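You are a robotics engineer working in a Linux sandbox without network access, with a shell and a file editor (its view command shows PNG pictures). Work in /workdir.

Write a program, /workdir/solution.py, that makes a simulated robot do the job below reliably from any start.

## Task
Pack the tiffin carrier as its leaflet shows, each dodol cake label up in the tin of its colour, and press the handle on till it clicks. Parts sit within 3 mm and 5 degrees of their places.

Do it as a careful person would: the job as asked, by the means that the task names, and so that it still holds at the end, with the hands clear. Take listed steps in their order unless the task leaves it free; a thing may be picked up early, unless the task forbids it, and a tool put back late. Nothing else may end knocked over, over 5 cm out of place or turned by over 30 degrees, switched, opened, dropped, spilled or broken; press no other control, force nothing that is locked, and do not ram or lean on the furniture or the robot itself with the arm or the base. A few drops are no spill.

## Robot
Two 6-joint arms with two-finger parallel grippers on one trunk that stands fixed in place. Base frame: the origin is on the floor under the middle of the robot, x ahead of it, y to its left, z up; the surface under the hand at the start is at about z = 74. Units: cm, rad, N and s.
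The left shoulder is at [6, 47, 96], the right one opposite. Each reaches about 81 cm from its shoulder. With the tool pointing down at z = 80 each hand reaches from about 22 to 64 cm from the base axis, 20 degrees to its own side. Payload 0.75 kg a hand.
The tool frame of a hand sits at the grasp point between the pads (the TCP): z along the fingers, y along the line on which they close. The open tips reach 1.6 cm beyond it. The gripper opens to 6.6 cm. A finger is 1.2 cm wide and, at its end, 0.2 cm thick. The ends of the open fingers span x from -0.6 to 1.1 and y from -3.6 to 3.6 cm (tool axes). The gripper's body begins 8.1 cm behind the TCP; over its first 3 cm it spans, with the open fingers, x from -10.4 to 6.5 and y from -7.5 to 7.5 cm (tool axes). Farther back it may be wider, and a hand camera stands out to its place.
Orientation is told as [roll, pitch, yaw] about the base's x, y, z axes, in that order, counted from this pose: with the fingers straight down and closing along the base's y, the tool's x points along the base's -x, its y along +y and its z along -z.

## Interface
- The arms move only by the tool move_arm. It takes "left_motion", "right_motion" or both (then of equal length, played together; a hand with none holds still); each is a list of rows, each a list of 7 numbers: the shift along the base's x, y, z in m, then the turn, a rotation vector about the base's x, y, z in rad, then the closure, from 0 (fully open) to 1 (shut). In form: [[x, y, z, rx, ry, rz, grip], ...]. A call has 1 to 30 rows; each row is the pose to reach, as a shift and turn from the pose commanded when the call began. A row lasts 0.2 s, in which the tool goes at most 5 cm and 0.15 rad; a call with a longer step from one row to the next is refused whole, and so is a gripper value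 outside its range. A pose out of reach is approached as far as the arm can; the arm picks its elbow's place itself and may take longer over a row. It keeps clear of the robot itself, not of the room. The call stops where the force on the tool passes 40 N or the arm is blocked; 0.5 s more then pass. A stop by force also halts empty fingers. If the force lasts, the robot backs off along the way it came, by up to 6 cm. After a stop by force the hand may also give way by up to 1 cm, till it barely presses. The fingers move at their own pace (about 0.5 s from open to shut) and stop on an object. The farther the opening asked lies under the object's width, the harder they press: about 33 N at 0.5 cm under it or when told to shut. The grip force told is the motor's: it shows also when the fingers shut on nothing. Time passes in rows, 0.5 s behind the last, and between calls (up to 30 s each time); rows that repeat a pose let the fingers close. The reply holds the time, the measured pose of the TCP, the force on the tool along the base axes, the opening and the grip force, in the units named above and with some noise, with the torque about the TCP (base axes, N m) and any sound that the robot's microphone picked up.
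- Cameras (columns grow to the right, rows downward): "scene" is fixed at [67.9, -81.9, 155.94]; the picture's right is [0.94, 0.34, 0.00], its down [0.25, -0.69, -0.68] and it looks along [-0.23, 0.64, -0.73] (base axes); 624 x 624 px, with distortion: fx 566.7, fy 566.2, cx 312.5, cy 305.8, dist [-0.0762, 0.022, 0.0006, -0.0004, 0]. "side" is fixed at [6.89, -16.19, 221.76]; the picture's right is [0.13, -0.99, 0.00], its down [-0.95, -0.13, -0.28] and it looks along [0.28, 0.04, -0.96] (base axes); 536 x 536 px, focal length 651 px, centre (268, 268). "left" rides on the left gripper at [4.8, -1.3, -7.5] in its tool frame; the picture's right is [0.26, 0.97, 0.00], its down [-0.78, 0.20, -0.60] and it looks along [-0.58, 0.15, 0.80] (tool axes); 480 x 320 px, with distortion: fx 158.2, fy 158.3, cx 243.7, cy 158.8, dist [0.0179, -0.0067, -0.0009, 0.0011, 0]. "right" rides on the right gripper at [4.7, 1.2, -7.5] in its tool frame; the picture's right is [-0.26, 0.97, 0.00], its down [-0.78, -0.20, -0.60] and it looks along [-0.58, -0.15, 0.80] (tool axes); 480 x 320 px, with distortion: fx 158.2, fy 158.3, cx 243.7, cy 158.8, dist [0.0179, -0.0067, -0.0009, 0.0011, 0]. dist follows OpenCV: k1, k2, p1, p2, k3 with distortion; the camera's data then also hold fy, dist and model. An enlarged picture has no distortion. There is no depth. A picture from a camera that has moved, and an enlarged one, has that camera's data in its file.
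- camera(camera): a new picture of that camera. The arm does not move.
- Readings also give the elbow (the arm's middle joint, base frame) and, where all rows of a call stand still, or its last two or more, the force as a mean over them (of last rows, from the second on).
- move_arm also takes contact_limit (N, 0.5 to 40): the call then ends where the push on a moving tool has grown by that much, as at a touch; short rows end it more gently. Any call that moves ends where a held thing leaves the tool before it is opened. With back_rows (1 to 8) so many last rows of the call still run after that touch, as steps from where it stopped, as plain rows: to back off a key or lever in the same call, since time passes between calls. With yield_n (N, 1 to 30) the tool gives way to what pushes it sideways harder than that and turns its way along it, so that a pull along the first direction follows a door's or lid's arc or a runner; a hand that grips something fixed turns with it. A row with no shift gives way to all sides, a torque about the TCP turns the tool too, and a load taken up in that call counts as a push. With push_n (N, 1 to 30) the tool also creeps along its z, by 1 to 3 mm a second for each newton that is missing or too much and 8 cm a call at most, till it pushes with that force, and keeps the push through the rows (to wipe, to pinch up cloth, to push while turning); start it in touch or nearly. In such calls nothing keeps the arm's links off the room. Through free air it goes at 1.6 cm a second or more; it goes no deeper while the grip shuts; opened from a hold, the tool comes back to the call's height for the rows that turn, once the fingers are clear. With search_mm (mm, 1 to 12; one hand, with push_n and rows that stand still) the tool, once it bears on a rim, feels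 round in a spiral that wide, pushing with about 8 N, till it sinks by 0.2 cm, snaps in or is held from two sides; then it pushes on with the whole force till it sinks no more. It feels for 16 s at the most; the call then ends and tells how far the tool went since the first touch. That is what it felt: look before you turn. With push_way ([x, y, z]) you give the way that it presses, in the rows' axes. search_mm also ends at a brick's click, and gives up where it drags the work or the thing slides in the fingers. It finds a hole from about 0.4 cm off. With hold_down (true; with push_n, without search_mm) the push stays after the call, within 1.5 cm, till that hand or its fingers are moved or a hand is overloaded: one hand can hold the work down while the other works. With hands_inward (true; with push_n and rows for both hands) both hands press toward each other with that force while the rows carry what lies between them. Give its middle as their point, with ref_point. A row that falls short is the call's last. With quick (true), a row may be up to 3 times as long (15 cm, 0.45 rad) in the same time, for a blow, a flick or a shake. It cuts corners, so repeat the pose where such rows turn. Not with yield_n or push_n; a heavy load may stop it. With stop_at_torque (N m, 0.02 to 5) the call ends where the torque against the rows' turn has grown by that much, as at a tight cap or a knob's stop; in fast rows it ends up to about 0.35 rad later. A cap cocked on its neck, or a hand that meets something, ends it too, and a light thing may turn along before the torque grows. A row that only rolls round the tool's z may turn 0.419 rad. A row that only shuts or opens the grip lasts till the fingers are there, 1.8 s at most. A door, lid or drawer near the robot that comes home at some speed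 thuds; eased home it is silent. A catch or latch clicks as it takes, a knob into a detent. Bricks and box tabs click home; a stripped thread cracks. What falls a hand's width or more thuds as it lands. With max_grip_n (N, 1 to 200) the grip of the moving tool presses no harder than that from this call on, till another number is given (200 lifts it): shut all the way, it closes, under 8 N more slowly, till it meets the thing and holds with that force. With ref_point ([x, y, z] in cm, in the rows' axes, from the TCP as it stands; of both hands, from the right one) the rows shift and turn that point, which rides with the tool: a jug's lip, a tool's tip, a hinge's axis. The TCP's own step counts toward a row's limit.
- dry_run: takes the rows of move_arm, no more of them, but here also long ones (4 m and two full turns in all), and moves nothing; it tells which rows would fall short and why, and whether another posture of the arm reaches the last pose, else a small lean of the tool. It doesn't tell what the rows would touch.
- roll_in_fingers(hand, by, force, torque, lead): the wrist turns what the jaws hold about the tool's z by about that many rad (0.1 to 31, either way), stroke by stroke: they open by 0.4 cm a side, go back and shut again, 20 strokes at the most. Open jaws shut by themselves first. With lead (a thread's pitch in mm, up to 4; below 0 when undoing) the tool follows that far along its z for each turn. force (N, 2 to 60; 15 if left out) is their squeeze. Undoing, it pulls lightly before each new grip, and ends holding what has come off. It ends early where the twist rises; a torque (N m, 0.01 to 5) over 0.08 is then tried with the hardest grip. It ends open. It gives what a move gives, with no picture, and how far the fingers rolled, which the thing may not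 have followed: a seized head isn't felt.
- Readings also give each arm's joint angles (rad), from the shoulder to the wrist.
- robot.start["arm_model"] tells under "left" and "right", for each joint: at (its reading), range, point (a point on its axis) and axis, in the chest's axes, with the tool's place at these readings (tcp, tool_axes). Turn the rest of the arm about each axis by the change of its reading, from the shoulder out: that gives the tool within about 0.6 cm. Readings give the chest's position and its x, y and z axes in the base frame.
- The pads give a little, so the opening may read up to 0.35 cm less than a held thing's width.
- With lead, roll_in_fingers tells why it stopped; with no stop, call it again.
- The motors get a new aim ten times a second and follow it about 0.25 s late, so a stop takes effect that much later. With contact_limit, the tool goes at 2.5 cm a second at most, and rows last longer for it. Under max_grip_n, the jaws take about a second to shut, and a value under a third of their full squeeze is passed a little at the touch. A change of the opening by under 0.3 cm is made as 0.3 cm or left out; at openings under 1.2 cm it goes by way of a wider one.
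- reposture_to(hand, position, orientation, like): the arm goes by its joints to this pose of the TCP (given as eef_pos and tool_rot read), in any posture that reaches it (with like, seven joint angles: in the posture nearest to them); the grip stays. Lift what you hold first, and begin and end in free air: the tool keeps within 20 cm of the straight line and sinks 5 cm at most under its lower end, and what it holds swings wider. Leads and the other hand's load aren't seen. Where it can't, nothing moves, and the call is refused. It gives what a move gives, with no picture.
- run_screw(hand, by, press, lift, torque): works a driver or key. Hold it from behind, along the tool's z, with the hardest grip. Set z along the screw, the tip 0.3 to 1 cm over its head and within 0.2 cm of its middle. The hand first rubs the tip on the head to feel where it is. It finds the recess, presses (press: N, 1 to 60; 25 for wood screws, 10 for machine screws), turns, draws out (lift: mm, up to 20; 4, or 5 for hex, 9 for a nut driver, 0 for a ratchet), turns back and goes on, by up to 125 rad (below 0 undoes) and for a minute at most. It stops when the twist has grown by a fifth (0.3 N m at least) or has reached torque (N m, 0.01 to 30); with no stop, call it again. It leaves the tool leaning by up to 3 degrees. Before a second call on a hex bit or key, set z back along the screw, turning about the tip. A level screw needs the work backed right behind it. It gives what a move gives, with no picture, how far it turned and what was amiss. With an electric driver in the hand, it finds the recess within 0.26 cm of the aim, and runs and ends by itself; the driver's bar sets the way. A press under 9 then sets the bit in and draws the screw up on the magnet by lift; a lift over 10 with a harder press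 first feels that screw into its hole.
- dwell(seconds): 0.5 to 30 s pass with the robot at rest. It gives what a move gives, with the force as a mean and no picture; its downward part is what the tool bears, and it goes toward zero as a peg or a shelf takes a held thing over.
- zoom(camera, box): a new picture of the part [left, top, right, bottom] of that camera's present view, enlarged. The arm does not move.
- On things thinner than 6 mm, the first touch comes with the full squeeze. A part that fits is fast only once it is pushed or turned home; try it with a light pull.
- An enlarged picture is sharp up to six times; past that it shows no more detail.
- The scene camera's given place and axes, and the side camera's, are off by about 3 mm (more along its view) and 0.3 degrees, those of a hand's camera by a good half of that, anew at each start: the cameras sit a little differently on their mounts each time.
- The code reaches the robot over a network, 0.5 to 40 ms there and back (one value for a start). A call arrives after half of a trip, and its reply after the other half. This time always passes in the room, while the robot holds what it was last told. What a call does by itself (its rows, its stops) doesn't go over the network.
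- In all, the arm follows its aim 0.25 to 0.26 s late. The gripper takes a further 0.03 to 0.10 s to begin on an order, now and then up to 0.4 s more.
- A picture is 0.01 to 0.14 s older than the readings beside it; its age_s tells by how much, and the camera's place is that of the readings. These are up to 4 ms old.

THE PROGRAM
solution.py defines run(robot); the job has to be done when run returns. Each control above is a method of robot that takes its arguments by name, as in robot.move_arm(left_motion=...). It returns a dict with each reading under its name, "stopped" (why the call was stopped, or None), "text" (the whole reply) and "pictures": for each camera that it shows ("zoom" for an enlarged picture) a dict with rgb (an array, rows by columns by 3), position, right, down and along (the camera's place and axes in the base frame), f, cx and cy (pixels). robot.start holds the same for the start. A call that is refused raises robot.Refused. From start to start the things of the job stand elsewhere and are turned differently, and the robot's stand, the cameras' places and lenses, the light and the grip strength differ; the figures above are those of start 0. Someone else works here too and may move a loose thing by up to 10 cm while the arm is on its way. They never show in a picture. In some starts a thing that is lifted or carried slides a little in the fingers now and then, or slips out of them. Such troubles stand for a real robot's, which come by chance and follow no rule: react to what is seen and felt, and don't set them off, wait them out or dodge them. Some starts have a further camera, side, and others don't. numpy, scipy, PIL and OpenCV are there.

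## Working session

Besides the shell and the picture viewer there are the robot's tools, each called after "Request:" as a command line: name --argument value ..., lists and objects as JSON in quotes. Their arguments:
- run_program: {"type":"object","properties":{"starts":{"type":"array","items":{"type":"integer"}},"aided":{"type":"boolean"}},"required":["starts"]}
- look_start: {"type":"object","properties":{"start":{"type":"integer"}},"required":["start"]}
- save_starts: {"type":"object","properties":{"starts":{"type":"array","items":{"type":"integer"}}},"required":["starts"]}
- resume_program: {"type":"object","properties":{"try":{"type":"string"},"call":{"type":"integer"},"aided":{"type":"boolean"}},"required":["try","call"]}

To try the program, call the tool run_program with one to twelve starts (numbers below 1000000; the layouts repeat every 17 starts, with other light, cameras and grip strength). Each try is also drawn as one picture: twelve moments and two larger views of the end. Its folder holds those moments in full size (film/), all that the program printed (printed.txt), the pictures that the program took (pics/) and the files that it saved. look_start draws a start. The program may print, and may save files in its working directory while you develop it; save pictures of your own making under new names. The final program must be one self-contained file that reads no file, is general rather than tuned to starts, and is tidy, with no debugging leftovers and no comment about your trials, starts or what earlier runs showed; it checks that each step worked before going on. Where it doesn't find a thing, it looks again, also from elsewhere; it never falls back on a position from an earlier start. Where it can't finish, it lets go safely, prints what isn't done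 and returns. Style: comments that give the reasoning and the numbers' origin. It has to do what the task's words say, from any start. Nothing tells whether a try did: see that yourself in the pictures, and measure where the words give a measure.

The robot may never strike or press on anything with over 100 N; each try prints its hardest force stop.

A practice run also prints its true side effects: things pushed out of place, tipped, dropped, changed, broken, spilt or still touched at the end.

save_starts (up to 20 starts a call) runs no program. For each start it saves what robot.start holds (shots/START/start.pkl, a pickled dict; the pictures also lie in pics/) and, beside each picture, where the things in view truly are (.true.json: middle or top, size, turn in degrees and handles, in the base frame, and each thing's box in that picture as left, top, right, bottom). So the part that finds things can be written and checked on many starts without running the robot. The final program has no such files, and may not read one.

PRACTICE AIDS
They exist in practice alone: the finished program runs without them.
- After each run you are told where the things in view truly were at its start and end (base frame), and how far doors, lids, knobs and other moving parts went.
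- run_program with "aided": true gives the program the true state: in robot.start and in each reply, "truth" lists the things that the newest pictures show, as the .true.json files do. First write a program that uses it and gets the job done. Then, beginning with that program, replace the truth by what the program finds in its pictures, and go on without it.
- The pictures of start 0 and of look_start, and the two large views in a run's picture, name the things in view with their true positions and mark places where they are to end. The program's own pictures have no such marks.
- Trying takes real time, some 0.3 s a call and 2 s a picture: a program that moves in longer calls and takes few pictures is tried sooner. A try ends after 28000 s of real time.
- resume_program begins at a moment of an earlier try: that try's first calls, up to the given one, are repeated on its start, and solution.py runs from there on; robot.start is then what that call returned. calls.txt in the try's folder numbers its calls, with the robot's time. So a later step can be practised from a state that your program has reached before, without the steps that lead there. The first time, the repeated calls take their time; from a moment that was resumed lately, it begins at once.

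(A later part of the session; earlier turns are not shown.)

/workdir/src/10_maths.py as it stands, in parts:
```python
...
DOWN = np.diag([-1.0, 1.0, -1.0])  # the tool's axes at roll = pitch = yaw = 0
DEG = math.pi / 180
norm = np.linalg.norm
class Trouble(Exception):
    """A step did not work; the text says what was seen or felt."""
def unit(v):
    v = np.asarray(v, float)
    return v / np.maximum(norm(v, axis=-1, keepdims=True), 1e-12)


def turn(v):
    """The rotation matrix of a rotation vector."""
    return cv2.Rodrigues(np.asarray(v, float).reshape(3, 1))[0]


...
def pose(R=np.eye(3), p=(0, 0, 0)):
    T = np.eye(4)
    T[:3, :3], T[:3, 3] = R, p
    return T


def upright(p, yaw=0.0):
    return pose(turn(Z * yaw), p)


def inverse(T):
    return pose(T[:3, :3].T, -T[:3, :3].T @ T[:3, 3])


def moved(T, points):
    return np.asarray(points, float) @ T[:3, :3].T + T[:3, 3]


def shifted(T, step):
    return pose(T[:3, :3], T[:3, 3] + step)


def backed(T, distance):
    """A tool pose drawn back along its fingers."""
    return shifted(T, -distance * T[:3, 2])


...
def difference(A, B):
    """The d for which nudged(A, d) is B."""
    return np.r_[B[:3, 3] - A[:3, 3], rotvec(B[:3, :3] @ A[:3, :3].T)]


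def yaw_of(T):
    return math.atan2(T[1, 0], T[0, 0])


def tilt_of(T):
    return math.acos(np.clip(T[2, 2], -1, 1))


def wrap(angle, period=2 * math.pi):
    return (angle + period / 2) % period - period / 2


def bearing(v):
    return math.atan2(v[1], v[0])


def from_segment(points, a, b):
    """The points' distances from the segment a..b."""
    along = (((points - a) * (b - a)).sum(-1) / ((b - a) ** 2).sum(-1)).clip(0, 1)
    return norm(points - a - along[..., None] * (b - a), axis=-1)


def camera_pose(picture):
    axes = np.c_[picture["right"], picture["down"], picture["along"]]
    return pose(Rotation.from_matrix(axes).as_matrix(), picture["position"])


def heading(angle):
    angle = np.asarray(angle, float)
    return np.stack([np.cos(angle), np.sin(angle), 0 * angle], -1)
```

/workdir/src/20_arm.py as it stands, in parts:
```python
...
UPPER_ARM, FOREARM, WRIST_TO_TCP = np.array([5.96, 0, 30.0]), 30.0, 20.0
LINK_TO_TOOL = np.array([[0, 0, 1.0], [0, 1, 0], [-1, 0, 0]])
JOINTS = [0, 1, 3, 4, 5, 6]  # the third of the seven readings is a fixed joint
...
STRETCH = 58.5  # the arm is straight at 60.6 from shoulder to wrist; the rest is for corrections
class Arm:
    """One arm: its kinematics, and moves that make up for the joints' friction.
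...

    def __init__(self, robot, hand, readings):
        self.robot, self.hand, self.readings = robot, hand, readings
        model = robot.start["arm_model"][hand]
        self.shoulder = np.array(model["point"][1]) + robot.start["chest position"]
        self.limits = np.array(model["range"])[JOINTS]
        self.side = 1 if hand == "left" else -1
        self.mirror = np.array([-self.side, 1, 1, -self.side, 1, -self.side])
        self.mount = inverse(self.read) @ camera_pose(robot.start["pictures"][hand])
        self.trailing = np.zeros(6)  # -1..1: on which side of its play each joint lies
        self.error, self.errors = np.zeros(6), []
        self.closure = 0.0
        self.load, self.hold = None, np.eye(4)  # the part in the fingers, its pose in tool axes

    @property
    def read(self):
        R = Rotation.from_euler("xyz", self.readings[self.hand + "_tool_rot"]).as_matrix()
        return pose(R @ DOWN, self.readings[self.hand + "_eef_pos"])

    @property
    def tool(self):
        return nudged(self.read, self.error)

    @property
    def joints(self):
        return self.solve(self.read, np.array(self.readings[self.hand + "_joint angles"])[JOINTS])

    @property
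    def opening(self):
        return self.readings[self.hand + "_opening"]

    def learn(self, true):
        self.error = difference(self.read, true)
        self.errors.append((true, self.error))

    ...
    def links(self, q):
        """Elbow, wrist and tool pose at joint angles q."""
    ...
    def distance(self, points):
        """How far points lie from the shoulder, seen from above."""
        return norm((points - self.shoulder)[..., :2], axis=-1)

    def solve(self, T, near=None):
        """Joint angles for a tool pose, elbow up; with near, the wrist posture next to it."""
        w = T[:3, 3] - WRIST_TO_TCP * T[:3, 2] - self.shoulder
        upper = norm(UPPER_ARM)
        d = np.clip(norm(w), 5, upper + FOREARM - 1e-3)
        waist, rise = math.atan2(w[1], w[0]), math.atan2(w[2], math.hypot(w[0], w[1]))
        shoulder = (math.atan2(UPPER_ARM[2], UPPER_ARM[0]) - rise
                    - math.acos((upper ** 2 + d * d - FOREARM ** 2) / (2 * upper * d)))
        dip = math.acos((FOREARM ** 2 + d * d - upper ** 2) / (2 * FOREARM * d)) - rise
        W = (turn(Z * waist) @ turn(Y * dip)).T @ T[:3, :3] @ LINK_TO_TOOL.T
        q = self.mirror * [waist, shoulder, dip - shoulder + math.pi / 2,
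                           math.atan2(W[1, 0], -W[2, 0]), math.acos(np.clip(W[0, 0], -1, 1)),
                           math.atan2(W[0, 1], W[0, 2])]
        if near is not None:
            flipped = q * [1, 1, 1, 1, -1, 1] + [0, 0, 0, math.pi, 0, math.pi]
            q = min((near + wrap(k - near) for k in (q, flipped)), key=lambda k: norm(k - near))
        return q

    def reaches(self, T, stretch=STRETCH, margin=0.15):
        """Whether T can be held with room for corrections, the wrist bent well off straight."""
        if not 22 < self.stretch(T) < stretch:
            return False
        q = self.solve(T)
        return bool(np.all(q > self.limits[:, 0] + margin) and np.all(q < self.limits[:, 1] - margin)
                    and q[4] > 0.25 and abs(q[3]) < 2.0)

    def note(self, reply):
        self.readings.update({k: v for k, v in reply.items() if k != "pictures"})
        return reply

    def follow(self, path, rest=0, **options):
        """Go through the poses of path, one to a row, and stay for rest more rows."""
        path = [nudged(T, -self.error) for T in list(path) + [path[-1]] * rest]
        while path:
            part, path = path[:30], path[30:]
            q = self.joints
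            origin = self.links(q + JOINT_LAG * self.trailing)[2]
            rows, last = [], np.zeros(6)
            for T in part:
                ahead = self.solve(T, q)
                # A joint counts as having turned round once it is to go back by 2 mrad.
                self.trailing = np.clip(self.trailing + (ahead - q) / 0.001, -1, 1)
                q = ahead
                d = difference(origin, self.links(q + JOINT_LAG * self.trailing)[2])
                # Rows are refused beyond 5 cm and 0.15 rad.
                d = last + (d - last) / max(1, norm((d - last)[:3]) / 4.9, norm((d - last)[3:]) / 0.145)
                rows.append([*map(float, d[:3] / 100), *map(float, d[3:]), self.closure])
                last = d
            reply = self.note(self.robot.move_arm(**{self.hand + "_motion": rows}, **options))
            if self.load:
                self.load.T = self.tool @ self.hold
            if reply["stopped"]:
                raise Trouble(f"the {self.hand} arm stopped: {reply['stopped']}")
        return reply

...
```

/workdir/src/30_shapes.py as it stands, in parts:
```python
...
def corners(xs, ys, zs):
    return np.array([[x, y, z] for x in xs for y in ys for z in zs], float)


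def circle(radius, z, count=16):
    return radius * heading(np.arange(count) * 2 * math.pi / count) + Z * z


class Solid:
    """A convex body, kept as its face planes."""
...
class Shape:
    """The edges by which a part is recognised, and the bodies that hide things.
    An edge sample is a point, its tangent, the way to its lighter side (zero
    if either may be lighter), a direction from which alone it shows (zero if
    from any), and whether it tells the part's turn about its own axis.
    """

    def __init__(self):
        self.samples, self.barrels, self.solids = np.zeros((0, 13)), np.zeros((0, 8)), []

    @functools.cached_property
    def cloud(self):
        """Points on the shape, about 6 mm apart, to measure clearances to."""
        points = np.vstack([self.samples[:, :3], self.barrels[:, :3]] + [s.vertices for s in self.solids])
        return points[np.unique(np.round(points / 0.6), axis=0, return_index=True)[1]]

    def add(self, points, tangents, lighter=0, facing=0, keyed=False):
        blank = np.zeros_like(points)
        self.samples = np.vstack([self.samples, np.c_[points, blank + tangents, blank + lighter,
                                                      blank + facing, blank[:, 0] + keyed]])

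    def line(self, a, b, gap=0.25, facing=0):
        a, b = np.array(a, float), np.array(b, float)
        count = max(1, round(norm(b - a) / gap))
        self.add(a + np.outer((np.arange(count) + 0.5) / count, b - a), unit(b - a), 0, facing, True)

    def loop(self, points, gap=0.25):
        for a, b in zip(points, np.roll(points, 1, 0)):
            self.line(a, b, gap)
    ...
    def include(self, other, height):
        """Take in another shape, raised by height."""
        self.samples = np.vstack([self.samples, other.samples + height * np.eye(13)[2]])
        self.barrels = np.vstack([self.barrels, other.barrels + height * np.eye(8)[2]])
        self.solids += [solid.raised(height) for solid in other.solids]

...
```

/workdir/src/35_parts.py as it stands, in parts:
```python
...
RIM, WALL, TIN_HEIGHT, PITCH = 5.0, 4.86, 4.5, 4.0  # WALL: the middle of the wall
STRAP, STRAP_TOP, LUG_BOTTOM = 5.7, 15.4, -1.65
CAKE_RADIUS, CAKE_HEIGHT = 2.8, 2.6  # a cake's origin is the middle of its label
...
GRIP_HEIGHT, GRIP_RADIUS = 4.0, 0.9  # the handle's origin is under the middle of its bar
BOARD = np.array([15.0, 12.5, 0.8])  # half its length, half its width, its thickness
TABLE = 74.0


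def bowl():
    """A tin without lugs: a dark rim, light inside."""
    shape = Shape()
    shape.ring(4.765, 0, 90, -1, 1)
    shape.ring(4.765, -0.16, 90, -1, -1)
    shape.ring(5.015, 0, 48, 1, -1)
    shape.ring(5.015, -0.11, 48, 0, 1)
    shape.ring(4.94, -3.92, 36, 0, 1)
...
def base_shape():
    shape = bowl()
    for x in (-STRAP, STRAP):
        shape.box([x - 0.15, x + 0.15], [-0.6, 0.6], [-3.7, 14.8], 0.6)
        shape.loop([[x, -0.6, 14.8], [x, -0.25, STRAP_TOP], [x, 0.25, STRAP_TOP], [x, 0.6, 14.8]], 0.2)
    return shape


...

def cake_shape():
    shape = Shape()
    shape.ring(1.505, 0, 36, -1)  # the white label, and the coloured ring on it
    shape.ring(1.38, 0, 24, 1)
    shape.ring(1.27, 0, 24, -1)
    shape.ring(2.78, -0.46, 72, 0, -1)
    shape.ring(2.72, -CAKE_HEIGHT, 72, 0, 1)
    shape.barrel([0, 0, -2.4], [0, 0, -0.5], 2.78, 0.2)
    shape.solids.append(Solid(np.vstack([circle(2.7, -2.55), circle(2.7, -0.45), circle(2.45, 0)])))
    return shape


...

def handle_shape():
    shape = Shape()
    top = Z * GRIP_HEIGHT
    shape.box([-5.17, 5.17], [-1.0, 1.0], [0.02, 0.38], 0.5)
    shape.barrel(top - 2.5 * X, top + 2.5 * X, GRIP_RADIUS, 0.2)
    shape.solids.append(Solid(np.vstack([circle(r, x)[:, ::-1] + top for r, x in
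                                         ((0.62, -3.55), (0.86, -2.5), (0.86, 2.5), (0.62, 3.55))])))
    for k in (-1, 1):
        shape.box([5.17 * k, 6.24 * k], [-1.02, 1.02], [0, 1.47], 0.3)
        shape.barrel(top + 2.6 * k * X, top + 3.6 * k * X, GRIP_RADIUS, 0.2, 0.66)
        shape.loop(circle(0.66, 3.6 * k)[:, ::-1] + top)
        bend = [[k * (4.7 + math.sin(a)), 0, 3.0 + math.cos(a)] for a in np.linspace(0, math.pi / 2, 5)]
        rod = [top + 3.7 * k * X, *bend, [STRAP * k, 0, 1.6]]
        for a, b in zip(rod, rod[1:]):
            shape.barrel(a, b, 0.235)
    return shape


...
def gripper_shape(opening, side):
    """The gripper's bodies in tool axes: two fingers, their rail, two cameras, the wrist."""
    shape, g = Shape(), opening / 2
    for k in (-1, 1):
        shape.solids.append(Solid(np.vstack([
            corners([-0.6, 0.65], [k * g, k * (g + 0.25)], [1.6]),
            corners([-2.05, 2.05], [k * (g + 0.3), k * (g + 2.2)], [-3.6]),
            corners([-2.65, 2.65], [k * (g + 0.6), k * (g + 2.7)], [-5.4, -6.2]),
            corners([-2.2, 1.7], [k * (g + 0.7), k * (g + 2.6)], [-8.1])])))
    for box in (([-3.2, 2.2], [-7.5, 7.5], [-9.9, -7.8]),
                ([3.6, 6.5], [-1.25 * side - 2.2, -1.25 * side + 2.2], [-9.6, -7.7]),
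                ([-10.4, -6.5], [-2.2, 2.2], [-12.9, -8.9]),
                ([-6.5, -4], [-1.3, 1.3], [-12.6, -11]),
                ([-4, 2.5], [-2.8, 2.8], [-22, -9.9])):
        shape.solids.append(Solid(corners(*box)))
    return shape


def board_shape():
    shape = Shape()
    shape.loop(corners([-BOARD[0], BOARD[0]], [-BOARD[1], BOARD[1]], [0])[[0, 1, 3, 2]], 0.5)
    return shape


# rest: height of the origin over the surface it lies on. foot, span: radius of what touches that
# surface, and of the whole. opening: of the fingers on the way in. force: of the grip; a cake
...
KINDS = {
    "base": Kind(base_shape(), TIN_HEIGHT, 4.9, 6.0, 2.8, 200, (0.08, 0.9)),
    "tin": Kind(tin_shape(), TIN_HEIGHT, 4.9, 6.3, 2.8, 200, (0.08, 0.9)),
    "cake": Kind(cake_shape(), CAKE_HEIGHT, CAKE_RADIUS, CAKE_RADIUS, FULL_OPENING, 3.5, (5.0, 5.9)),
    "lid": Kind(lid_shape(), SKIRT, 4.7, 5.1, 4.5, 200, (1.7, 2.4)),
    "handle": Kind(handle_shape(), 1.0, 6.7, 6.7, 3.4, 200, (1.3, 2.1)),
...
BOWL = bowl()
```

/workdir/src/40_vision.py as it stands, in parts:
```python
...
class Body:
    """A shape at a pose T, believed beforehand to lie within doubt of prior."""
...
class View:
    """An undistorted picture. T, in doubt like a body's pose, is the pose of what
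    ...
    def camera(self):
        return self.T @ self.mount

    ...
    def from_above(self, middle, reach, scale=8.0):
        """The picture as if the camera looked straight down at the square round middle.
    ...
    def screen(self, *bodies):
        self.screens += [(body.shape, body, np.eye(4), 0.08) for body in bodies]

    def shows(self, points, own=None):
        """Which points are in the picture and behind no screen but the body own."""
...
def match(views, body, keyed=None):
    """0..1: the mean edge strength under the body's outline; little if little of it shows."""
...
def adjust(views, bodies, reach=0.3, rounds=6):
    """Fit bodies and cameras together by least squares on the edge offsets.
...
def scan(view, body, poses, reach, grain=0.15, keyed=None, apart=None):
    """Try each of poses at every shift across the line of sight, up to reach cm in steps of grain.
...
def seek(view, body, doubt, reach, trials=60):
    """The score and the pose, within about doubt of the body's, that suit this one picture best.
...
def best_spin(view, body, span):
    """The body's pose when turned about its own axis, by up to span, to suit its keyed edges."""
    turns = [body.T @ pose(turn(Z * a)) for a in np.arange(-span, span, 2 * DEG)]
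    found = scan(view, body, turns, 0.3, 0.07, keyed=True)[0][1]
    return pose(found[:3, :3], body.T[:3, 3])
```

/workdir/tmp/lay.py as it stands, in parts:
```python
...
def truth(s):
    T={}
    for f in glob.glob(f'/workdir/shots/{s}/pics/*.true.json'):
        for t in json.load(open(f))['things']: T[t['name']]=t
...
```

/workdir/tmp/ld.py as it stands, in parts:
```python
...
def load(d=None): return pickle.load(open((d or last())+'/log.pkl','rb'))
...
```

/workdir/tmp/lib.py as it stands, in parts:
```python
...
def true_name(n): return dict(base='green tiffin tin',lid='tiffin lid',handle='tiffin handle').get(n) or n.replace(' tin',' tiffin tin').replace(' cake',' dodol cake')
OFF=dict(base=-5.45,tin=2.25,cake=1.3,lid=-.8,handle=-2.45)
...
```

```bash
cd /workdir; python - <<'E'
import re
p='src/20_arm.py';s=open(p).read()
s=s.replace('''    def __init__(self, robot, hand, readings):
        self.robot, self.hand, self.readings = robot, hand, readings
''','''    def __init__(self, robot, hand):
        self.robot, self.hand = robot, hand
        self.note(robot.start)
''')
s=s.replace('''    @property
    def read(self):
        R = Rotation.from_euler("xyz", self.readings[self.hand + "_tool_rot"]).as_matrix()
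        return pose(R @ DOWN, self.readings[self.hand + "_eef_pos"])

''','''    def note(self, reply):
        R = Rotation.from_euler("xyz", reply[self.hand + "_tool_rot"]).as_matrix()
        self.read = pose(R @ DOWN, reply[self.hand + "_eef_pos"])
        self.angles = np.array(reply[self.hand + "_joint angles"])[JOINTS]
        self.opening = reply[self.hand + "_opening"]
        return reply

''')
s=s.replace('''    @property
    def joints(self):
        return self.solve(self.read, np.array(self.readings[self.hand + "_joint angles"])[JOINTS])

    @property
    def opening(self):
        return self.readings[self.hand + "_opening"]

''','''    @property
    def shape(self):
        return gripper_shape(round(self.opening, 1), self.side)

    @property
    def points(self):
        """Points on the hand, its load and the arm's links, for the other arm to keep clear of."""
        elbow, wrist, _ = self.links(self.angles)
        bones = np.vstack([np.linspace(self.shoulder, elbow, 8), np.linspace(elbow, wrist, 8)])
        return np.vstack([moved(self.tool, self.shape.cloud)]
                         + [bones + FOREARM_RADIUS * k * way for way in (X, Y, Z) for k in (-1, 1)])

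''').replace("Points on the hand, its load and the arm's links","Points on the hand and the arm's links")
s=s.replace('''    def note(self, reply):
        self.readings.update({k: v for k, v in reply.items() if k != "pictures"})
        return reply

    def follow(self, path, rest=0, **options):''','''    def follow(self, path, rest=2, **options):''')
s=s.replace("q = self.joints\n","q = self.solve(self.read, self.angles)\n")
s=s.replace("LINK_TO_TOOL = np","FOREARM_RADIUS = 3.2\nLINK_TO_TOOL = np")
s=s.replace('''    def solve(self, T, near''','''    def effort(self, T):
        """How awkward an array of poses is, from the stretch and the roll; infinite out of reach."""
        out = unit((T[..., :3, 3] - self.shoulder) * [1, 1, 0])
        natural = unit(np.cross(T[..., :3, 2], np.cross(Z, out)))
        roll = np.arccos(np.clip((natural * T[..., :3, 0]).sum(-1), -1, 1))
        stretch = self.stretch(T)
        return np.where(stretch < STRETCH, 0.04 * (stretch - 54).clip(0) + 0.02 * roll ** 2, np.inf)

    def solve(self, T, near''')
open(p,'w').write(s)

p='src/35_parts.py';s=open(p).read()
a=s.index('@functools.cache\ndef stack_shape');b=s.index('def cake_shape')
s=s[:a]+s[b:]
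s=s.replace('''def handle_shape():''','''@functools.cache
def carrier_shape(packed):
    """The base with the parts named in packed; cakes lie too deep to tell anything."""
    shape = base_shape()
    for name in packed:
        if not name.endswith("cake"):
            shape.include(KINDS[name.split()[-1]].shape, SEATS[name])
    return shape


def handle_shape():''')
s=s.replace('''TABLE = 74.0
''','''TABLE = 74.0
FLOOR = -4.3  # of a tin, inside

# The leaflet's steps in their order, each with the height of the part's origin over the base's rim.
SEATS = {"green cake": FLOOR + CAKE_HEIGHT}
for level, colour in enumerate(("yellow", "red", "purple"), 1):
    SEATS[colour + " tin"] = level * PITCH
    SEATS[colour + " cake"] = level * PITCH + FLOOR + CAKE_HEIGHT
SEATS.update(lid=3 * PITCH, handle=STRAP_TOP - 1.2)
''')
s=s.replace('''        shape.solids.append(Solid(corners(*box)))
    return shape
''','''        shape.solids.append(Solid(corners(*box)))
    return shape


@functools.cache
def finger_shape(opening):
    """All that a hand's own camera sees of it."""
    shape = Shape()
    shape.solids = gripper_shape(opening, 1).solids[:2]
    return shape
''')
open(p,'w').write(s)
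p='src/30_shapes.py';s=open(p).read()
s=s.replace('''    def add(self, points, tangents''','''    @functools.cached_property
    def hull(self):
        """A coarse convex body round the shape, to measure a carried part's clearances from."""
        ways = corners(*[(-1, 0, 1)] * 3)
        return Solid(self.cloud[np.unique((self.cloud @ ways.T).argmax(0))])

    def add(self, points, tangents''')
open(p,'w').write(s)
E
cat > src/50_survey.py <<'E'

# ----------------------------------------------------------------------------
# Recognising the parts
# ----------------------------------------------------------------------------

# Hue in degrees and saturation. Both are needed: the purple tin's glossy wall
# takes on the table's brown, which brings its hue close to red but leaves it pale.
COLOURS = {"green": (105, 0.47), "yellow": (43, 0.78), "red": (7, 0.70), "purple": (285, 0.42)}
SEEN = 0.4  # parts match their edges by 0.5 to 0.85, a bare table or a wrong place by 0.35 or less


class Part(Body):
    def __init__(self, name, T):
        self.name, self.kind = name, name.split()[-1]
        self.sizes, self.level = KINDS[self.kind], False
        super().__init__(self.sizes.shape, T)

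    @property
    def round(self):
        return self.kind in ("cake", "lid")

    @property
    def points(self):
        return moved(self.T, self.shape.cloud)

    @property
    def centre(self):
        """Its middle, in its own axes."""
        return Z * 2.45 * (self.kind == "handle")

    @property
    def middle(self):
        return moved(self.T, self.centre)

    @property
    def footprint(self):
        """Points round what it rests on, in its own axes."""
        if self.kind == "handle":
            return np.vstack([corners([-6.2, 0, 6.2], [0], [0, 1.5]), corners([-3, 0, 3], [0], [GRIP_HEIGHT])])
        return circle(self.sizes.foot, -self.sizes.rest)

    def doubts(self, shift, angle):
        """A doubt about this part's pose; a round part's turn about its axis is left alone."""
        return doubts(shift, shift, angle, 1e-5 if self.round else angle)

    def flat(self, p, yaw):
        """Its pose with the middle over p, when it lies as now but on a flat surface at p's height."""
        R = turn(Z * yaw)
        if self.kind == "handle":  # on its side; the grip is thinner than the bar is wide and droops a little
            R = R @ turn(X * math.copysign(92 * DEG, self.T[2, 1]))
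        return pose(R, p + Z * self.sizes.rest - (R @ self.centre) * [1, 1, 0])


def lying_ways(kind):
    """The rotations in which a kind of thing may lie; the edge of a board tilts it."""
    if kind in ("board", "base"):
        return [turn(Z * a * DEG) for a in range(0, 180, 2 if kind == "board" else 5)]
    if kind == "handle":
        return [turn(Z * a * DEG) @ turn(X * roll * DEG) for a in range(0, 360, 8) for roll in (90, 78, 102)]
    most = math.asin(BOARD[2] / KINDS[kind].foot)
    return [np.eye(3)] + [turn(heading(2 * math.pi * k / count) * tilt)
                          for count, tilt in ((6, most / 2), (12, most)) for k in range(count)]


def leads(view, middle, reach, kind, shape):
    """(score, pose) of the places within reach of middle that look like shape, a thing of that kind."""
    top = view.from_above(middle + 2 * Z, reach + (20 if kind in ("board", "base") else 7))
    poses = [pose(R, middle + Z * (KINDS[kind].rest + BOARD[2] / 2 * (kind != "board"))) for R in lying_ways(kind)]
    return [(score, T) for score, T in scan(top, Body(shape, poses[0]), poses, reach, 0.25, apart=3)[:6]
            if score > 0.35 and view.shows(T[None, :3, 3])[0]]


def colour_name(view, points):
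    hue, saturation, _ = view.colour(points)
    apart = {name: norm(saturation * heading(hue * DEG) - s * heading(h * DEG)) for name, (h, s) in COLOURS.items()}
    name = min(apart, key=apart.get)
    return name if apart[name] < 0.4 and saturation > 0.15 else None


def wooden(view, points, hue):
    seen, saturation, _ = view.colour(points)
    return abs(wrap(seen - hue, 360)) < 20 and saturation > 0.2


def name_of(view, kind, T):
    """What the colours make of a thing of this kind at T; None if they don't suit the kind."""
    if kind in ("tin", "base"):
        towards = bearing(moved(inverse(T), view.camera[:3, 3]))
        colour = colour_name(view, moved(T, RIM * heading(towards + np.linspace(-0.9, 0.9, 21)) - 1.2 * Z))
        if kind == "base":
            return "base" if colour == "green" else None
        return colour and colour + " tin"
    if kind == "cake":
        colour = colour_name(view, moved(T, circle(2.0, 0)))
        white_label = view.colour(moved(T, circle(1.1, 0)))[1] < 0.35
        return colour + " cake" if colour and white_label else None
    if kind == "lid":
        knob, disc = (view.colour(moved(T, circle(*ring))) for ring in ((0.5, 1.9), (3.8, 0.3)))
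        return kind if knob[2] < 0.8 * disc[2] and disc[1] < 0.3 else None
    if kind == "board":
        return kind if wooden(view, moved(T, circle(9, 0, 32)), 35) else None
    return kind if wooden(view, moved(T, np.outer(np.linspace(-3, 3, 13), X) + GRIP_HEIGHT * Z), 22) else None


def find(view, part, reach, shift=0.3, angle=0.07):
    """Seek part within reach of where it is thought to be: the score and the pose in this view."""
    if part.kind != "tin":
        return seek(view, part, part.doubts(shift, angle), reach)
    # The lugs are too small to steer the search, so the turn is found afterwards.
    start, part.shape = part.T, BOWL
    _, part.T = seek(view, part, doubts(shift, shift, angle, 1e-5), reach)
    part.shape = part.sizes.shape
    part.T = best_spin(view, part, math.pi / 2)
    found, part.T = (match([view], part), part.T), start
    return found


def rest_on(view, part, height, doubt):
    """Fit part to a view, given the height of its origin: that tells the distance better than its size."""
    eye = view.camera[:3, 3]
    part.T = shifted(part.T, (part.T[:3, 3] - eye) * (height - part.T[2, 3]) / (part.T[2, 3] - eye[2]))
    part.prior, part.doubt = part.T, part.doubts(2.0, 0.1)
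    part.doubt[2] = doubt
    adjust([view], [part], 0.25, 5)
    return match([view], part)
E
cat > src/60_cell.py <<'E'


# ----------------------------------------------------------------------------
# What is known of the table, and the looks that keep it up to date
# ----------------------------------------------------------------------------

# Three overlapping squares cover all of the table that either arm can pick from.
TILES, TILE_REACH = [np.array([49, y, TABLE]) for y in (-42, -2, 38)], 26
TOOL_DOUBT = doubts(0.6, 0.6, 3 * DEG, 3 * DEG)  # "some millimetres and mostly 2 to 6 degrees"


class Cell:
    def __init__(self, robot):
        self.robot = robot
        self.left, self.right = self.arms = [Arm(robot, hand) for hand in ("left", "right")]
        self.parts = {}  # the loose parts, and "base" for the carrier as far as it is packed
        self.boards, self.packed = [], ()
        self.misses = []  # (kind, place) where a close look showed no such part

    @property
    def carrier(self):
        return self.parts["base"]

    @property
    def missing(self):
        return [name for name in ("base", *SEATS) if name not in self.parts and name not in self.packed]

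    def floor(self, points, margin):
        """The height of the surface under points; None if a board's edge comes within margin of them."""
        for board in self.boards:
            outside = (np.abs(moved(inverse(board), points)[:, :2]) - BOARD[:2]).max(1)
            if outside.max() < -margin:
                return TABLE + BOARD[2]
            if outside.min() < margin:
                return None
        return TABLE

    def enlarge(self, camera, C, points, margin):
        """A picture of points with margin cm round them, by a camera that is thought to be at C."""
        whole = self.robot.start["pictures"][camera]
        size = np.array(whole["rgb"].shape[1::-1])
        c = moved(inverse(C), points)
        uv = whole["f"] * c[:, :2] / c[:, 2:].clip(1) + [whole["cx"], whole["cy"]]
        extent = np.ptp(uv, axis=0) + 2 * margin * whole["f"] / max(c[:, 2].mean(), 1)
        half = size / 2 * np.clip((extent / size).max(), 0.18, 1)  # it is sharp up to six times
        middle = np.clip((uv.min(0) + uv.max(0)) / 2, half, size - half)
        return self.robot.zoom(camera=camera, box=[int(k) for k in (*(middle - half), *(middle + half))])[
            "pictures"]["zoom"]

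    def screened(self, view, points):
        """The view, told of the parts that may hide some of points."""
        aim, eye = points.mean(0), view.camera[:3, 3]
        radius = norm(points - aim, axis=1).max() + 2
        view.screen(*[part for part in self.parts.values() if from_segment(part.points, aim, eye).min() < radius])
        return view

    def fixed_view(self, camera, points, margin):
        return View(self.enlarge(camera, camera_pose(self.robot.start["pictures"][camera]), points, margin))

    def hand_view(self, arm, points, margin, doubt=TOOL_DOUBT):
        picture = self.enlarge(arm.hand, arm.tool @ arm.mount, points, margin)
        arm.read = camera_pose(picture) @ inverse(arm.mount)  # the tool creeps a little after a move
        view = View(picture, doubt, arm.read)
        view.T = view.prior = arm.tool
        if arm.load:
            arm.load.T = arm.tool @ arm.hold
        view.screens.append((finger_shape(round(arm.opening, 1)), view, np.eye(4), 0.15))
        return self.screened(view, points)

    def ground(self, view, part):
        """Fit a part that lies on the table to a view; clear of the boards' edges it must lie level."""
        floor = self.floor(moved(part.T, part.footprint), 0.6)
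        score = rest_on(view, part, part.sizes.rest + (floor or TABLE + BOARD[2] / 2), 0.05 if floor else 0.2)
        level = part.flat(part.middle * [1, 1, 0] + Z * (floor or 0), yaw_of(part.T))
        part.level = bool(floor) and (len(self.boards) == 2 or norm(difference(level, part.T)[3:]) < 6 * DEG)
        if part.level:
            part.T = level
        return score

    def find_boards(self, looks):
        found = [(score, T, view) for view, middle, reach in looks
                 for score, T in leads(view, middle, reach, "board", KINDS["board"].shape)]
        for _, T, view in sorted(found, key=lambda lead: -lead[0]):
            if len(self.boards) < 2 and all(norm((T - other)[:2, 3]) > 2 * BOARD[1] for other in self.boards):
                board = Body(KINDS["board"].shape, upright([*T[:2, 3], TABLE + BOARD[2]], yaw_of(T)),
                             doubts(1.0, 0.01, 1e-5, 0.05))
                adjust([view], [board], 0.8)
                if name_of(view, "board", board.T) and match([view], board) > 0.3:
                    self.boards.append(board.T)

    def search(self, looks):
        """Find missing parts in looks, each a view with the middle and reach of what it shows."""
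        found = []
        for kind in {name.split()[-1] for name in self.missing}:
            shape = {"base": carrier_shape(self.packed), "tin": BOWL}.get(kind, KINDS[kind].shape)
            for view, middle, reach in looks:
                for score, T in leads(view, middle, reach, kind, shape):
                    misses = sum(k == kind and norm((p - T[:3, 3])[:2]) < 3 for k, p in self.misses)
                    found.append((score - 0.1 * misses, kind, T, view))
        for _, kind, T, view in sorted(found, key=lambda lead: -lead[0]):
            part = Part(kind, T)
            if (not any(name.endswith(kind) for name in self.missing)
                    or any(norm((other.middle - part.middle)[:2]) < 3.5 for other in self.parts.values())):
                continue
            if kind == "base":
                part.shape = carrier_shape(self.packed)
            _, part.T = find(view, part, 1.0)
            part.name = name_of(view, kind, part.T)
            if part.name in self.missing and self.ground(view, part) > SEEN:
                self.parts[part.name] = part

    def track(self, part, view):
        """Refresh a part's pose from a fixed view, or drop the part if it plainly isn't there."""
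        view.screens = []
        if self.screened(view, part.points).shows(part.points, part).mean() > 0.5:
            _, part.T = find(view, part, 1.5)
            if name_of(view, part.kind, part.T) != part.name or self.ground(view, part) < SEEN:
                del self.parts[part.name]
        view.screens = []

    def survey(self, camera="scene"):
        """With both arms parked: see that each part is where it was, and find those that aren't."""
        looks = [(self.fixed_view(camera, middle[None], TILE_REACH + 1), middle, TILE_REACH) for middle in TILES]
        if len(self.boards) < 2:
            self.find_boards(looks)
        for part in list(self.parts.values()):
            self.track(part, min(looks, key=lambda look: norm(look[1] - part.middle))[0])
        self.search(looks)

    def inspect(self, part):
        """A picture of this part alone tells its tilt far better than the survey."""
        self.track(part, self.fixed_view("scene", part.points, 2.5))
        if part.name not in self.parts:
            raise Trouble(f"the {part.name} is not where the survey showed it")
E
cat > src/70_plan.py <<'E'


# ----------------------------------------------------------------------------
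# Planning: grasps, places, and what to move next
# ----------------------------------------------------------------------------
# Costs are reckoned in relays: 1 is as bad as picking a part up once more.

PAD = 0.7  # the middle of the pads lies this far beyond the TCP
HOVER = 9.0  # from here a hand's camera sees all of a part, with room for it to lie 3 cm off
UPRIGHT_REACH = 56.0  # from the shoulder, for an upright tool at table height and hovering over it
Move = namedtuple("Move", "part arm grasp goal final")


def grasp_at(pad, R):
    return pose(R, pad - PAD * R[:, 2])


def tool_axes(roll, lean=0, tip=0):
    """Fingers down, rolled about the upright, leant about the closing line and tipped across it (degrees)."""
    return turn(Z * roll * DEG) @ DOWN @ turn(Y * lean * DEG) @ turn(X * tip * DEG)


@functools.cache
def grasps(kind, final):
    """Tool poses in a part's axes and their costs; final ones also suit putting it in the carrier.

    A leaning tool reaches up to 14 cm farther, but only an upright one passes between the straps.
    """
    leans, found = (0,) if final else (0, -14, 14, -27, 27, -40, 40), []
    if kind in ("tin", "base"):  # by the wall, away from the lugs
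        for where, side, lean, tip in itertools.product(
                (90, 270) if final else (45, 67, 90, 113, 135, 225, 247, 270, 293, 315), (-90, 90),
                leans, (0,) if final else (0, -10, 10)):
            pad = WALL * heading(where * DEG) - 1.3 * math.cos(lean * DEG) * Z
            found.append((grasp_at(pad, tool_axes(where + side, lean, tip)), abs(lean) / 130 + abs(tip) / 50))
    elif kind == "handle":  # across its grip; a slant of 90 comes straight down on it as it lies
        for roll, side, slant, lean in itertools.product(
                (0, 180), (-1, 1), (90, 80, 70) if final else (90, 78, 102), leans):
            R = turn(X * side * slant * DEG) @ tool_axes(roll, lean)
            beyond = 0.75 - 0.6 * abs(math.cos(slant * DEG)) - 0.5 * abs(math.sin(lean * DEG))
            found.append((grasp_at(GRIP_HEIGHT * Z + (beyond - 0.9) * R[:, 2], R),
                          abs(lean) / 130 + abs(slant - 90) / 80))
    else:  # a cake is taken high up for packing, since the fingers widen and the tin is narrow
        height = 1.85 if kind == "lid" else -0.45 if final else -0.9
        for roll, lean in itertools.product(range(0, 360, 15), leans):
            drop = 0.3 * (kind == "lid") * abs(lean) / 40
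            found.append((grasp_at(Z * (height - drop), tool_axes(roll, lean)), abs(lean) / 130))
    # The gripper's body must clear the part itself: a base's straps above all.
    sizes = KINDS[kind]
    points = sizes.shape.cloud
    keep = [(T, cost) for T, cost in found if min(
        hand_gap(gripper_shape(sizes.opening, side), T, points[points[:, 2] > 0.5] if kind == "base" else points,
                 kind == "base") for side in (-1, 1)) > 0.7]
    return np.array([T for T, _ in keep]), np.array([cost for _, cost in keep])


def hand_gap(shape, T, points, fingers=True):
    """The least distance, up to 9 cm, from a gripper at T to points."""
    local = moved(inverse(T), points)
    local = local[norm(local + 9 * Z, axis=1) < 20]
    return min(solid.distance(local).min(initial=9) for solid in shape.solids[0 if fingers else 2:])


def arm_gap(arm, shape, T, points):
    elbow, wrist, _ = arm.links(arm.solve(T))
    return min(hand_gap(shape, T, points), from_segment(points, elbow, wrist).min(initial=9) - FOREARM_RADIUS)


def by_cost(costs, most):
    """The indices of the lowest finite costs, in order."""
    order = np.argsort(costs, axis=None, kind="stable")[:most]
    return [np.unravel_index(k, costs.shape) for k in order if np.isfinite(costs.flat[k])]


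class Planner:
    """Chooses the next move for the table as it stands.

    Where the base is set out, neither arm reaches it upright. So it is first
    brought within the right arm's reach; that arm packs, while the left one
    brings the tins over and watches from the side.
    """

    def __init__(self, cell):
        self.cell, self.left, self.right, self.seats = cell, cell.left, cell.right, {}
        # Only the boards and the strip between them are known to be table with nothing else on it.
        known = [moved(board, KINDS["board"].shape.cloud) for board in cell.boards]
        if len(known) < 2:
            known += [part.points for part in cell.parts.values()]
        self.area = ConvexHull(np.vstack(known)[:, :2]).equations
        grid = corners(np.arange(20, 76, 1.5), np.arange(-66, 66, 1.5), [0])
        self.grid = grid[(grid[:, :2] @ self.area[:, :2].T + self.area[:, 2]).max(1) < -3]

    def others(self, *ignored):
        return [part for part in self.cell.parts.values() if part not in ignored]

    def beyond(self, points):
        """How far points stand out of the known area, away from the robot or to its sides.

        The leaflet begins 4.5 cm or more behind the boards and leans back by 27 degrees.
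        """
        sides = self.area[self.area[:, 0] > -0.5]
        return (points[..., :2] @ sides[:, :2].T + sides[:, 2]).max(-1) - 3 - 0.4 * (points[..., 2] - TABLE)

    def overhang(self, arm, part, Ts):
        """For an array of tool poses, how much farther out than part the gripper stands."""
        hull = gripper_shape(part.sizes.opening, arm.side).hull.vertices
        points = np.einsum("...ij,kj->...ki", Ts[..., :3, :3], hull) + Ts[..., None, :3, 3]
        return (self.beyond(points).max(-1) - max(self.beyond(part.points).max(), 0)).clip(0)

    def fits(self, arm, part, T, obstacles):
        """Whether the arm can come in to T along its fingers, clear of the table and of obstacles."""
        if not (arm.reaches(T) and arm.reaches(backed(T, HOVER))):
            return False
        shape = gripper_shape(part.sizes.opening, arm.side)
        if any(moved(T, solid.vertices)[:, 2].min() < TABLE + BOARD[2] + 1 for solid in shape.solids[2:]):
            return False
        for solid in shape.solids[:2]:  # a fingertip may just brush the surface
            tip = min(moved(T, solid.vertices), key=lambda p: p[2])
            if tip[2] < (self.cell.floor(tip[None], 0.3) or TABLE + BOARD[2]) - 0.3:
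                return False
        points = np.vstack([np.zeros((0, 3))] + [other.points for other in obstacles])
        return all(arm_gap(arm, shape, backed(T, d), points) > 1.2 for d in (0, HOVER / 2, HOVER))

    def seat(self, part, grasp):
        """The part's pose in the carrier, turned to leave the gripper the most room; None if none fits."""
        key = (part.name, grasp.round(3).tobytes())
        if key not in self.seats:
            carrier, options = self.cell.carrier, [(np.inf, None)]
            home = upright(carrier.T[:3, 3] + Z * SEATS[part.name], yaw_of(carrier.T))
            straps = carrier.points[carrier.shape.cloud[:, 2] > max(SEATS[part.name] + 2, 0.5)]
            points = np.vstack([straps] + [other.points for other in self.others(part, carrier)])
            shape = gripper_shape(part.sizes.opening, self.right.side)
            towards = unit((self.left.shoulder - home[:3, 3]) * [1, 1, 0])
            for yaw in range(0, 360, 6 if part.round else 180):
                seat = home @ pose(turn(Z * yaw * DEG))
                way = [shifted(seat @ grasp, Z * h) for h in np.linspace(0, entry_height(part), 5)]
                if self.right.reaches(way[0]) and self.right.reaches(way[-1]):
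                    gap = min(arm_gap(self.right, shape, T, points) for T in way)
                    in_view = max(0, (backed(way[0], 10) - home)[:3, 3] @ towards)
                    if gap > 0.4:
                        options.append((self.right.effort(way[0]) + max(0, 1.8 - gap) + 0.1 * in_view, seat))
            self.seats[key] = min(options, key=lambda option: option[0])
        return self.seats[key]

    def direct(self, part, T, ignored=()):
        """The move that takes part from T straight into the carrier, if there is one."""
        table, costs = grasps(part.kind, True)
        costs = costs + self.right.effort(T @ table)
        if not part.round:
            costs = costs + [self.seat(part, grasp)[0] for grasp in table]
        start, part.T = part.T, T
        costs[self.overhang(self.right, part, T @ table) > 0.5] = np.inf
        part.T = start
        for k in by_cost(costs, len(table)):
            if self.fits(self.right, part, T @ table[k], self.others(part, *ignored)):
                seat = self.seat(part, table[k])[1]
                return None if seat is None else Move(part, self.right, table[k], seat, True)
        return None

    def hampers(self, carrier, p, kind):
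        """Whether a carrier at these points is in the right arm's way to a part at those.

        The gripper's body spans up to 8 cm, and the forearm is lower than the straps for 22 cm.
        """
        p, carrier = p * [1, 1, 0], carrier * [1, 1, 0]
        elbow = p + 22 * unit((self.right.shoulder - p) * [1, 1, 0])
        return from_segment(carrier, p, elbow) < (16 if kind == "tin" else 13)

    def gaps(self, part):
        """For each other part, the room between it and part at each point of the grid."""
        return {other: norm(self.grid[:, None, :2] - moved(other.T, other.shape.hull.vertices)[:, :2], axis=2).min(1)
                - part.sizes.span for other in self.others(part)}

    def places(self, part, costs, yaws, blocked, straddle):
        """(poses, costs, blockers) for part at the cheapest points of the grid.

        yaws gives the turns for a point; blocked tells for each other part at which points it is in the way.
        """
        costs = costs + sum(0.3 * np.exp(-gap.clip(0) / 3) for gap in self.gaps(part).values()) + sum(blocked.values())
        found = []
        for k, in by_cost(costs, 400):
            blockers = [other for other, where in blocked.items() if where[k]]
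            floor = self.cell.floor(self.grid[k] + circle(part.sizes.foot, 0), 0.9)
            if floor or np.isfinite(straddle):
                found += [(part.flat(self.grid[k] + Z * (floor or TABLE + BOARD[2]), yaw),
                           costs[k] + (0 if floor else straddle), blockers) for yaw in yaws(self.grid[k])]
        return found

    def best_yaw(self, p):
        """The straps stand side by side as seen from the left arm."""
        return bearing(self.left.shoulder - p) + math.pi / 2

    def workable(self, T):
        p = T[:3, 3]
        return (tilt_of(T) < 2.5 * DEG and 34 < self.right.distance(p) < 52.5 and self.left.distance(p) < 90
                and abs(wrap(yaw_of(T) - self.best_yaw(p), math.pi)) < 30 * DEG)

    def sites(self):
        """Places for the carrier that leave room for a tin where both arms reach."""
        carrier, right, left = self.cell.carrier, self.right.distance(self.grid), self.left.distance(self.grid)
        shared = self.grid[(right < UPRIGHT_REACH) & (left < 66)]
        room = (~self.hampers(self.grid[:, None], shared, "tin")).sum(1)
        costs = np.where((right > 36) & (right < 50.5) & (left < 88) & (room > 0),
                         0.01 * np.abs(right - 45) + 0.02 * (left - 78).clip(0) + np.exp(-room / 12), np.inf)
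        blocked = {other: (gap < 2.5) | self.hampers(self.grid, other.middle, other.kind)
                   for other, gap in self.gaps(carrier).items()}
        return self.places(carrier, costs, lambda p: self.best_yaw(p) + DEG * np.array([0, 180, -15, 15, 165, 195]),
                           blocked, np.inf)

    def spots(self, part, carrier, costs, clearing):
        """Places for a loose part, given the carrier's; with clearing, also where other parts lie."""
        if carrier is not None:
            costs = np.where(self.hampers(carrier, self.grid, part.kind), np.inf, costs)
        blocked = {other: gap < 2.0 for other, gap in self.gaps(part).items()}
        for other in list(blocked):
            if not clearing or other.kind == "base":
                costs = np.where(blocked.pop(other), np.inf, costs)
        return self.places(part, costs, lambda p: np.arange(0, 360, 20) * DEG, blocked, 0.6)

    def holds(self, arm, part):
        """Up to twenty of the cheapest (grasp, cost) with which the arm can pick part up."""
        table, costs = grasps(part.kind, False)
        costs = costs + arm.effort(part.T @ table) + 0.15 * self.overhang(arm, part, part.T @ table)
        return list(itertools.islice(((table[k], costs[k]) for k in by_cost(costs, len(table))
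                                      if self.fits(arm, part, part.T @ table[k], self.others(part))), 20))

    def carry(self, part, places, holds, useful=None):
        """The cheapest move of part to one of places, and the parts that are in its way there."""
        if not (places and holds):
            return None, []
        Ts = np.array([T for T, _, _ in places])
        costs = np.array([cost + arm.effort(Ts @ grasp) for arm, grasp, cost in holds]) + [c for _, c, _ in places]
        useless = set()
        for (h,), (k,) in (((h,), (k,)) for h, k in by_cost(costs, 6000)):
            (arm, grasp, _), (T, _, blockers) = holds[h], places[k]
            if k not in useless and self.fits(arm, part, T @ grasp, self.others(part, *blockers)):
                if useful is None or useful(part, T, blockers):
                    return Move(part, arm, grasp, T, False), blockers
                useless.add(k)
        return None, []

    def relay(self, part, places, useful=None):
        holds = [(arm, *hold) for arm in self.cell.arms for hold in self.holds(arm, part)]
        return self.carry(part, places, holds, useful)

    def aside(self, part, carrier, reserved=None):
        """Places out of the way for part: best within the right arm's reach but not the left's, or a tin's reverse."""
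        right, left = self.right.distance(self.grid), self.left.distance(self.grid)
        costs = 1.0 * (right > UPRIGHT_REACH - 2) + 0.4 * ((left < 70) & (right < UPRIGHT_REACH + 12))
        costs = np.where((np.minimum(left, right) > UPRIGHT_REACH + 4) | (np.minimum(left, right) < 28), np.inf,
                         costs + 0.004 * norm(self.grid - part.middle * [1, 1, 0], axis=1))
        if reserved is not None:
            costs[norm((self.grid - reserved)[:, :2], axis=1) < part.sizes.span + 9] = np.inf
        return self.spots(part, carrier, costs, False)

    def nearer(self, part, carrier):
        """Places from which the right arm can take part upright, and dearer ones on the way there."""
        right, left = self.right.distance(self.grid), self.left.distance(self.grid)
        costs = np.where((right < UPRIGHT_REACH + 1) & (right > 28), 0.03 * (right - 52).clip(0), np.inf)
        if self.right.distance(part.middle) > 62:
            costs = costs + 0.05 * (left - 60).clip(0)
        return self.spots(part, carrier, costs, True)

    def next_move(self):
        carrier = self.cell.carrier
        if not self.cell.packed and not self.workable(carrier.T):
            part, site = carrier, None
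            move, blockers = self.relay(part, self.sites())
            if move:
                site = move.goal[:3, 3]
            else:
                move, blockers = self.relay(part, self.nearer(part, None))
        else:
            part, site = self.cell.parts[list(SEATS)[len(self.cell.packed)]], carrier.T[:3, 3]
            move, blockers = self.direct(part, part.T), []
            if not move:
                move, blockers = self.relay(part, self.nearer(part, site), self.direct)
        for blocker in blockers:
            clearing, _ = self.relay(blocker, self.aside(blocker, site, move.goal[:3, 3]))
            if clearing:
                return clearing
        if move is None or blockers:
            raise Trouble(f"found no way to move the {part.name}")
        return move


def entry_height(part):
    """How far over its seat a part is 2 cm clear of the straps' tips."""
    return STRAP_TOP + 2 - part.shape.cloud[:, 2].min() - SEATS[part.name]
E
cat > tmp/p1.py <<'E'
exec(open('/workdir/tmp/lib.py').read());import time
from lay import truth
class RB: pass
def fake(s):
    rb=RB();rb.start=pickle.load(open(f'/workdir/shots/{s}/start.pkl','rb'));c=Cell(rb);T=truth(s)
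    for n,t in T.items():
        if 'board' in n: c.boards.append(upright([*t['centre'][:2],74.8],t['yaw']*DEG))
    if len(c.boards)<2: c.boards.append(upright([44,-30,74.8],-1.57))
    for n in ('base',*SEATS):
        t=T[true_name(n)];p=Part(n,np.eye(4));R=turn(Z*t['yaw']*DEG)
        if n=='handle': R=R@turn(X*90*DEG*(1 if len(sys.argv)<3 else -1))
        p.T=pose(R,np.array(t['centre'])+OFF[p.kind]*R[:,2]);c.parts[n]=p
    return c
def lean(T): return math.acos(-T[2,2])/DEG
if __name__=='__main__':
  for s in eval(sys.argv[1]):
    c=fake(s);o=[];t0=time.time()
    for it in range(30):
        try: m=Planner(c).next_move()
        except Trouble as e: o.append('!!'+str(e));break
        nm=''.join(w[0] for w in m.part.name.split()) if ' ' in m.part.name else m.part.name
        if m.final:
            o.append(nm.upper()+('%d'%lean(m.goal@m.grasp) if nm=='handle' else ''));c.packed+=(m.part.name,);del c.parts[m.part.name];c.carrier.shape=carrier_shape(c.packed)
            if len(c.packed)==9: break
        else:
            o.append('%s:%s%d(%d,%d%s)'%(nm,m.arm.hand[0],lean(m.part.T@m.grasp),*m.goal[:2,3],'' if c.floor(moved(m.goal,m.part.footprint),.3) else '~'));m.part.T=m.goal
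    print(s,'%ds'%(time.time()-t0),' '.join(o))
E
python tmp/p1.py "range(0,17,2)" > tmp/o1.txt 2>&1 & python tmp/p1.py "range(1,17,2)" > tmp/o2.txt 2>&1; wait; cat tmp/o1.txt tmp/o2.txt
```

```text
0 1s pc:r0(54,-45) base:r0(48,-27) GC yc:r0(39,-37) yt:l14(36,-6) YT YC rt:l14(36,-6) RT RC pt:l0(35,-3) PT PC LID handle:r11(34,-4) HANDLE90
2 1s yc:r14(59,-43) rc:r14(47,-43) base:r27(48,-30) GC pt:l0(51,15) !!found no way to move the yellow tin
4 0s gc:r0(41,-6) rc:r0(36,-31~) !!found no way to move the base
6 1s yc:r14(38,-4) yt:l26(41,28) base:r10(47,-18) GC yc:r0(35,-24) yt:l0(38,0) YT YC rt:l0(38,0) RT RC pt:l0(32,-1) PT pc:l0(32,0) PC LID HANDLE70
8 1s pc:r0(44,-39) handle:r29(31,-13) base:r0(45,-25) GC yt:l14(38,0) YT YC rt:l0(38,0) RT RC pt:l0(33,0) PT PC LID handle:r9(31,-1) HANDLE90
10 2s yc:r0(38,-28) base:l10(36,-4) rc:r0(39,-36) handle:r40(44,4) base:r0(47,-18) GC handle:l17(47,6) yt:l0(36,-4) YT YC rt:l0(36,-4) RT RC pt:l0(36,-3) PT pc:r40(36,-4) PC LID handle:l14(34,-4) HANDLE90
12 0s gc:r0(33,-31) !!found no way to move the base
14 1s yc:r26(38,-36) handle:r14(39,-6) base:r40(50,-22) GC handle:l14(58,26~) yt:l0(38,-1) YT YC rt:l0(38,-1) RT RC pt:l0(38,-1) PT PC LID handle:l14(40,-2) HANDLE90
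16 1s pc:r0(42,-16) lid:r0(48,-45) handle:r14(38,-6) base:r0(50,-28) GC handle:l2(49,24) yt:l40(36,-4) YT YC rt:l0(36,-4) RT RC pt:l0(36,-3) PT PC LID handle:l14(38,-4) HANDLE80
1 0s rc:r0(33,-30) !!found no way to move the base
3 0s base:l27(47,-7~) !!found no way to move the base
5 2s pc:r0(45,-15) lid:r0(36,-37) handle:r0(33,-7) base:r0(48,-30) GC handle:r2(49,-48~) yt:l0(32,-3) YT yc:r26(32,-4) YC rt:l0(32,-3) RT RC pt:l0(32,-3) PT PC LID HANDLE90
7 1s gc:r0(35,-48) rc:r26(41,-18) base:r0(47,-30) GC yt:l0(33,-3) YT YC rt:l0(33,-3) RT RC pt:l0(33,-1) PT PC LID handle:r14(35,-4) HANDLE90
9 0s pc:r0(45,-46) !!found no way to move the base
11 1s pc:r0(48,-37) handle:r0(32,6) base:r10(42,-25) GC yc:r0(35,-37) yt:l0(32,-6) YT YC rt:l0(32,-6) RT RC pt:l0(32,-6) PT PC LID HANDLE90
13 0s yc:r0(51,-33) rc:r0(51,-40) !!found no way to move the base
15 1s handle:r0(32,-13) base:r0(48,-30) GC yt:l26(44,-4) YT yc:r40(39,-3) YC rt:l14(44,-4) RT RC pt:l0(35,1) PT PC LID HANDLE90
```

```bash
cd /workdir; cat > tmp/p2.py <<'E'
import sys;sys.argv=sys.argv[:2]
exec(open('/workdir/tmp/p1.py').read().split("if __name__")[0])
print({(k,f):len(grasps(k,f)[0]) for k in KINDS if k!='board' for f in(0,1)})
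for s in eval(sys.argv[1]):
    c=fake(s)
    for it in range(30):
        P=Planner(c)
        try: m=P.next_move()
        except Trouble as e: break
        if m.final: c.packed+=(m.part.name,);del c.parts[m.part.name];c.carrier.shape=carrier_shape(c.packed)
        else: m.part.T=m.goal
    b=c.carrier
    if not c.packed:
        S=P.sites();m,bl=P.relay(b,S);print(s,b.T[:2,3],'holds',[len(P.holds(a,b)) for a in c.arms],'sites',len(S),m and m.goal[:2,3],[(x.name,x.middle[:2],[len(P.holds(a,x)) for a in c.arms],len(P.aside(x,m.goal[:3,3],m.goal[:3,3]))) for x in bl])
    else:
        p=c.parts[list(SEATS)[len(c.packed)]];N=P.nearer(p,b.T[:3,3]);m,bl=P.relay(p,N,P.direct);print(s,p.name,[len(P.holds(a,p)) for a in c.arms],len(N),m and m.goal[:2,3],[(x.name,x.middle[:2],[len(P.holds(a,x)) for a in c.arms]) for x in bl])
E
python tmp/p2.py "(1,2,3,4,9,12,13)"
```

```text
{('base', 0): 48, ('base', 1): 4, ('tin', 0): 420, ('tin', 1): 4, ('cake', 0): 168, ('cake', 1): 24, ('lid', 0): 168, ('lid', 1): 24, ('handle', 0): 84, ('handle', 1): 12}
1 [44.5 -2. ] holds [10, 16] sites 264 [ 45.5 -24. ] [('handle', array([ 56.8, -10.4]), [0, 0], 504)]
2 yellow tin [20, 0] 1116 [42.5 -4.5] [('handle', array([ 42.4, -15.6]), [0, 20])]
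3 [47.  -7.5] holds [6, 17] sites 240 [ 48.5 -24. ] [('handle', array([ 60.2, -22.1]), [0, 10], 2844)]
4 [49.3  0.7] holds [5, 8] sites 318 [ 48.5 -24. ] [('handle', array([ 58.8, -14.4]), [0, 5], 738)]
9 [49.5 -7. ] holds [0, 19] sites 132 [ 48.5 -27. ] [('handle', array([61.9, -7.2]), [0, 0], 0)]
12 [42.4 -4.3] holds [9, 20] sites 354 [ 45.5 -22.5] [('handle', array([59.1, -7.6]), [0, 0], 36)]
13 [48.9  3.6] holds [19, 4] sites 342 [ 44. -21.] [('handle', array([63.1, -6.2]), [0, 0], 252)]
```

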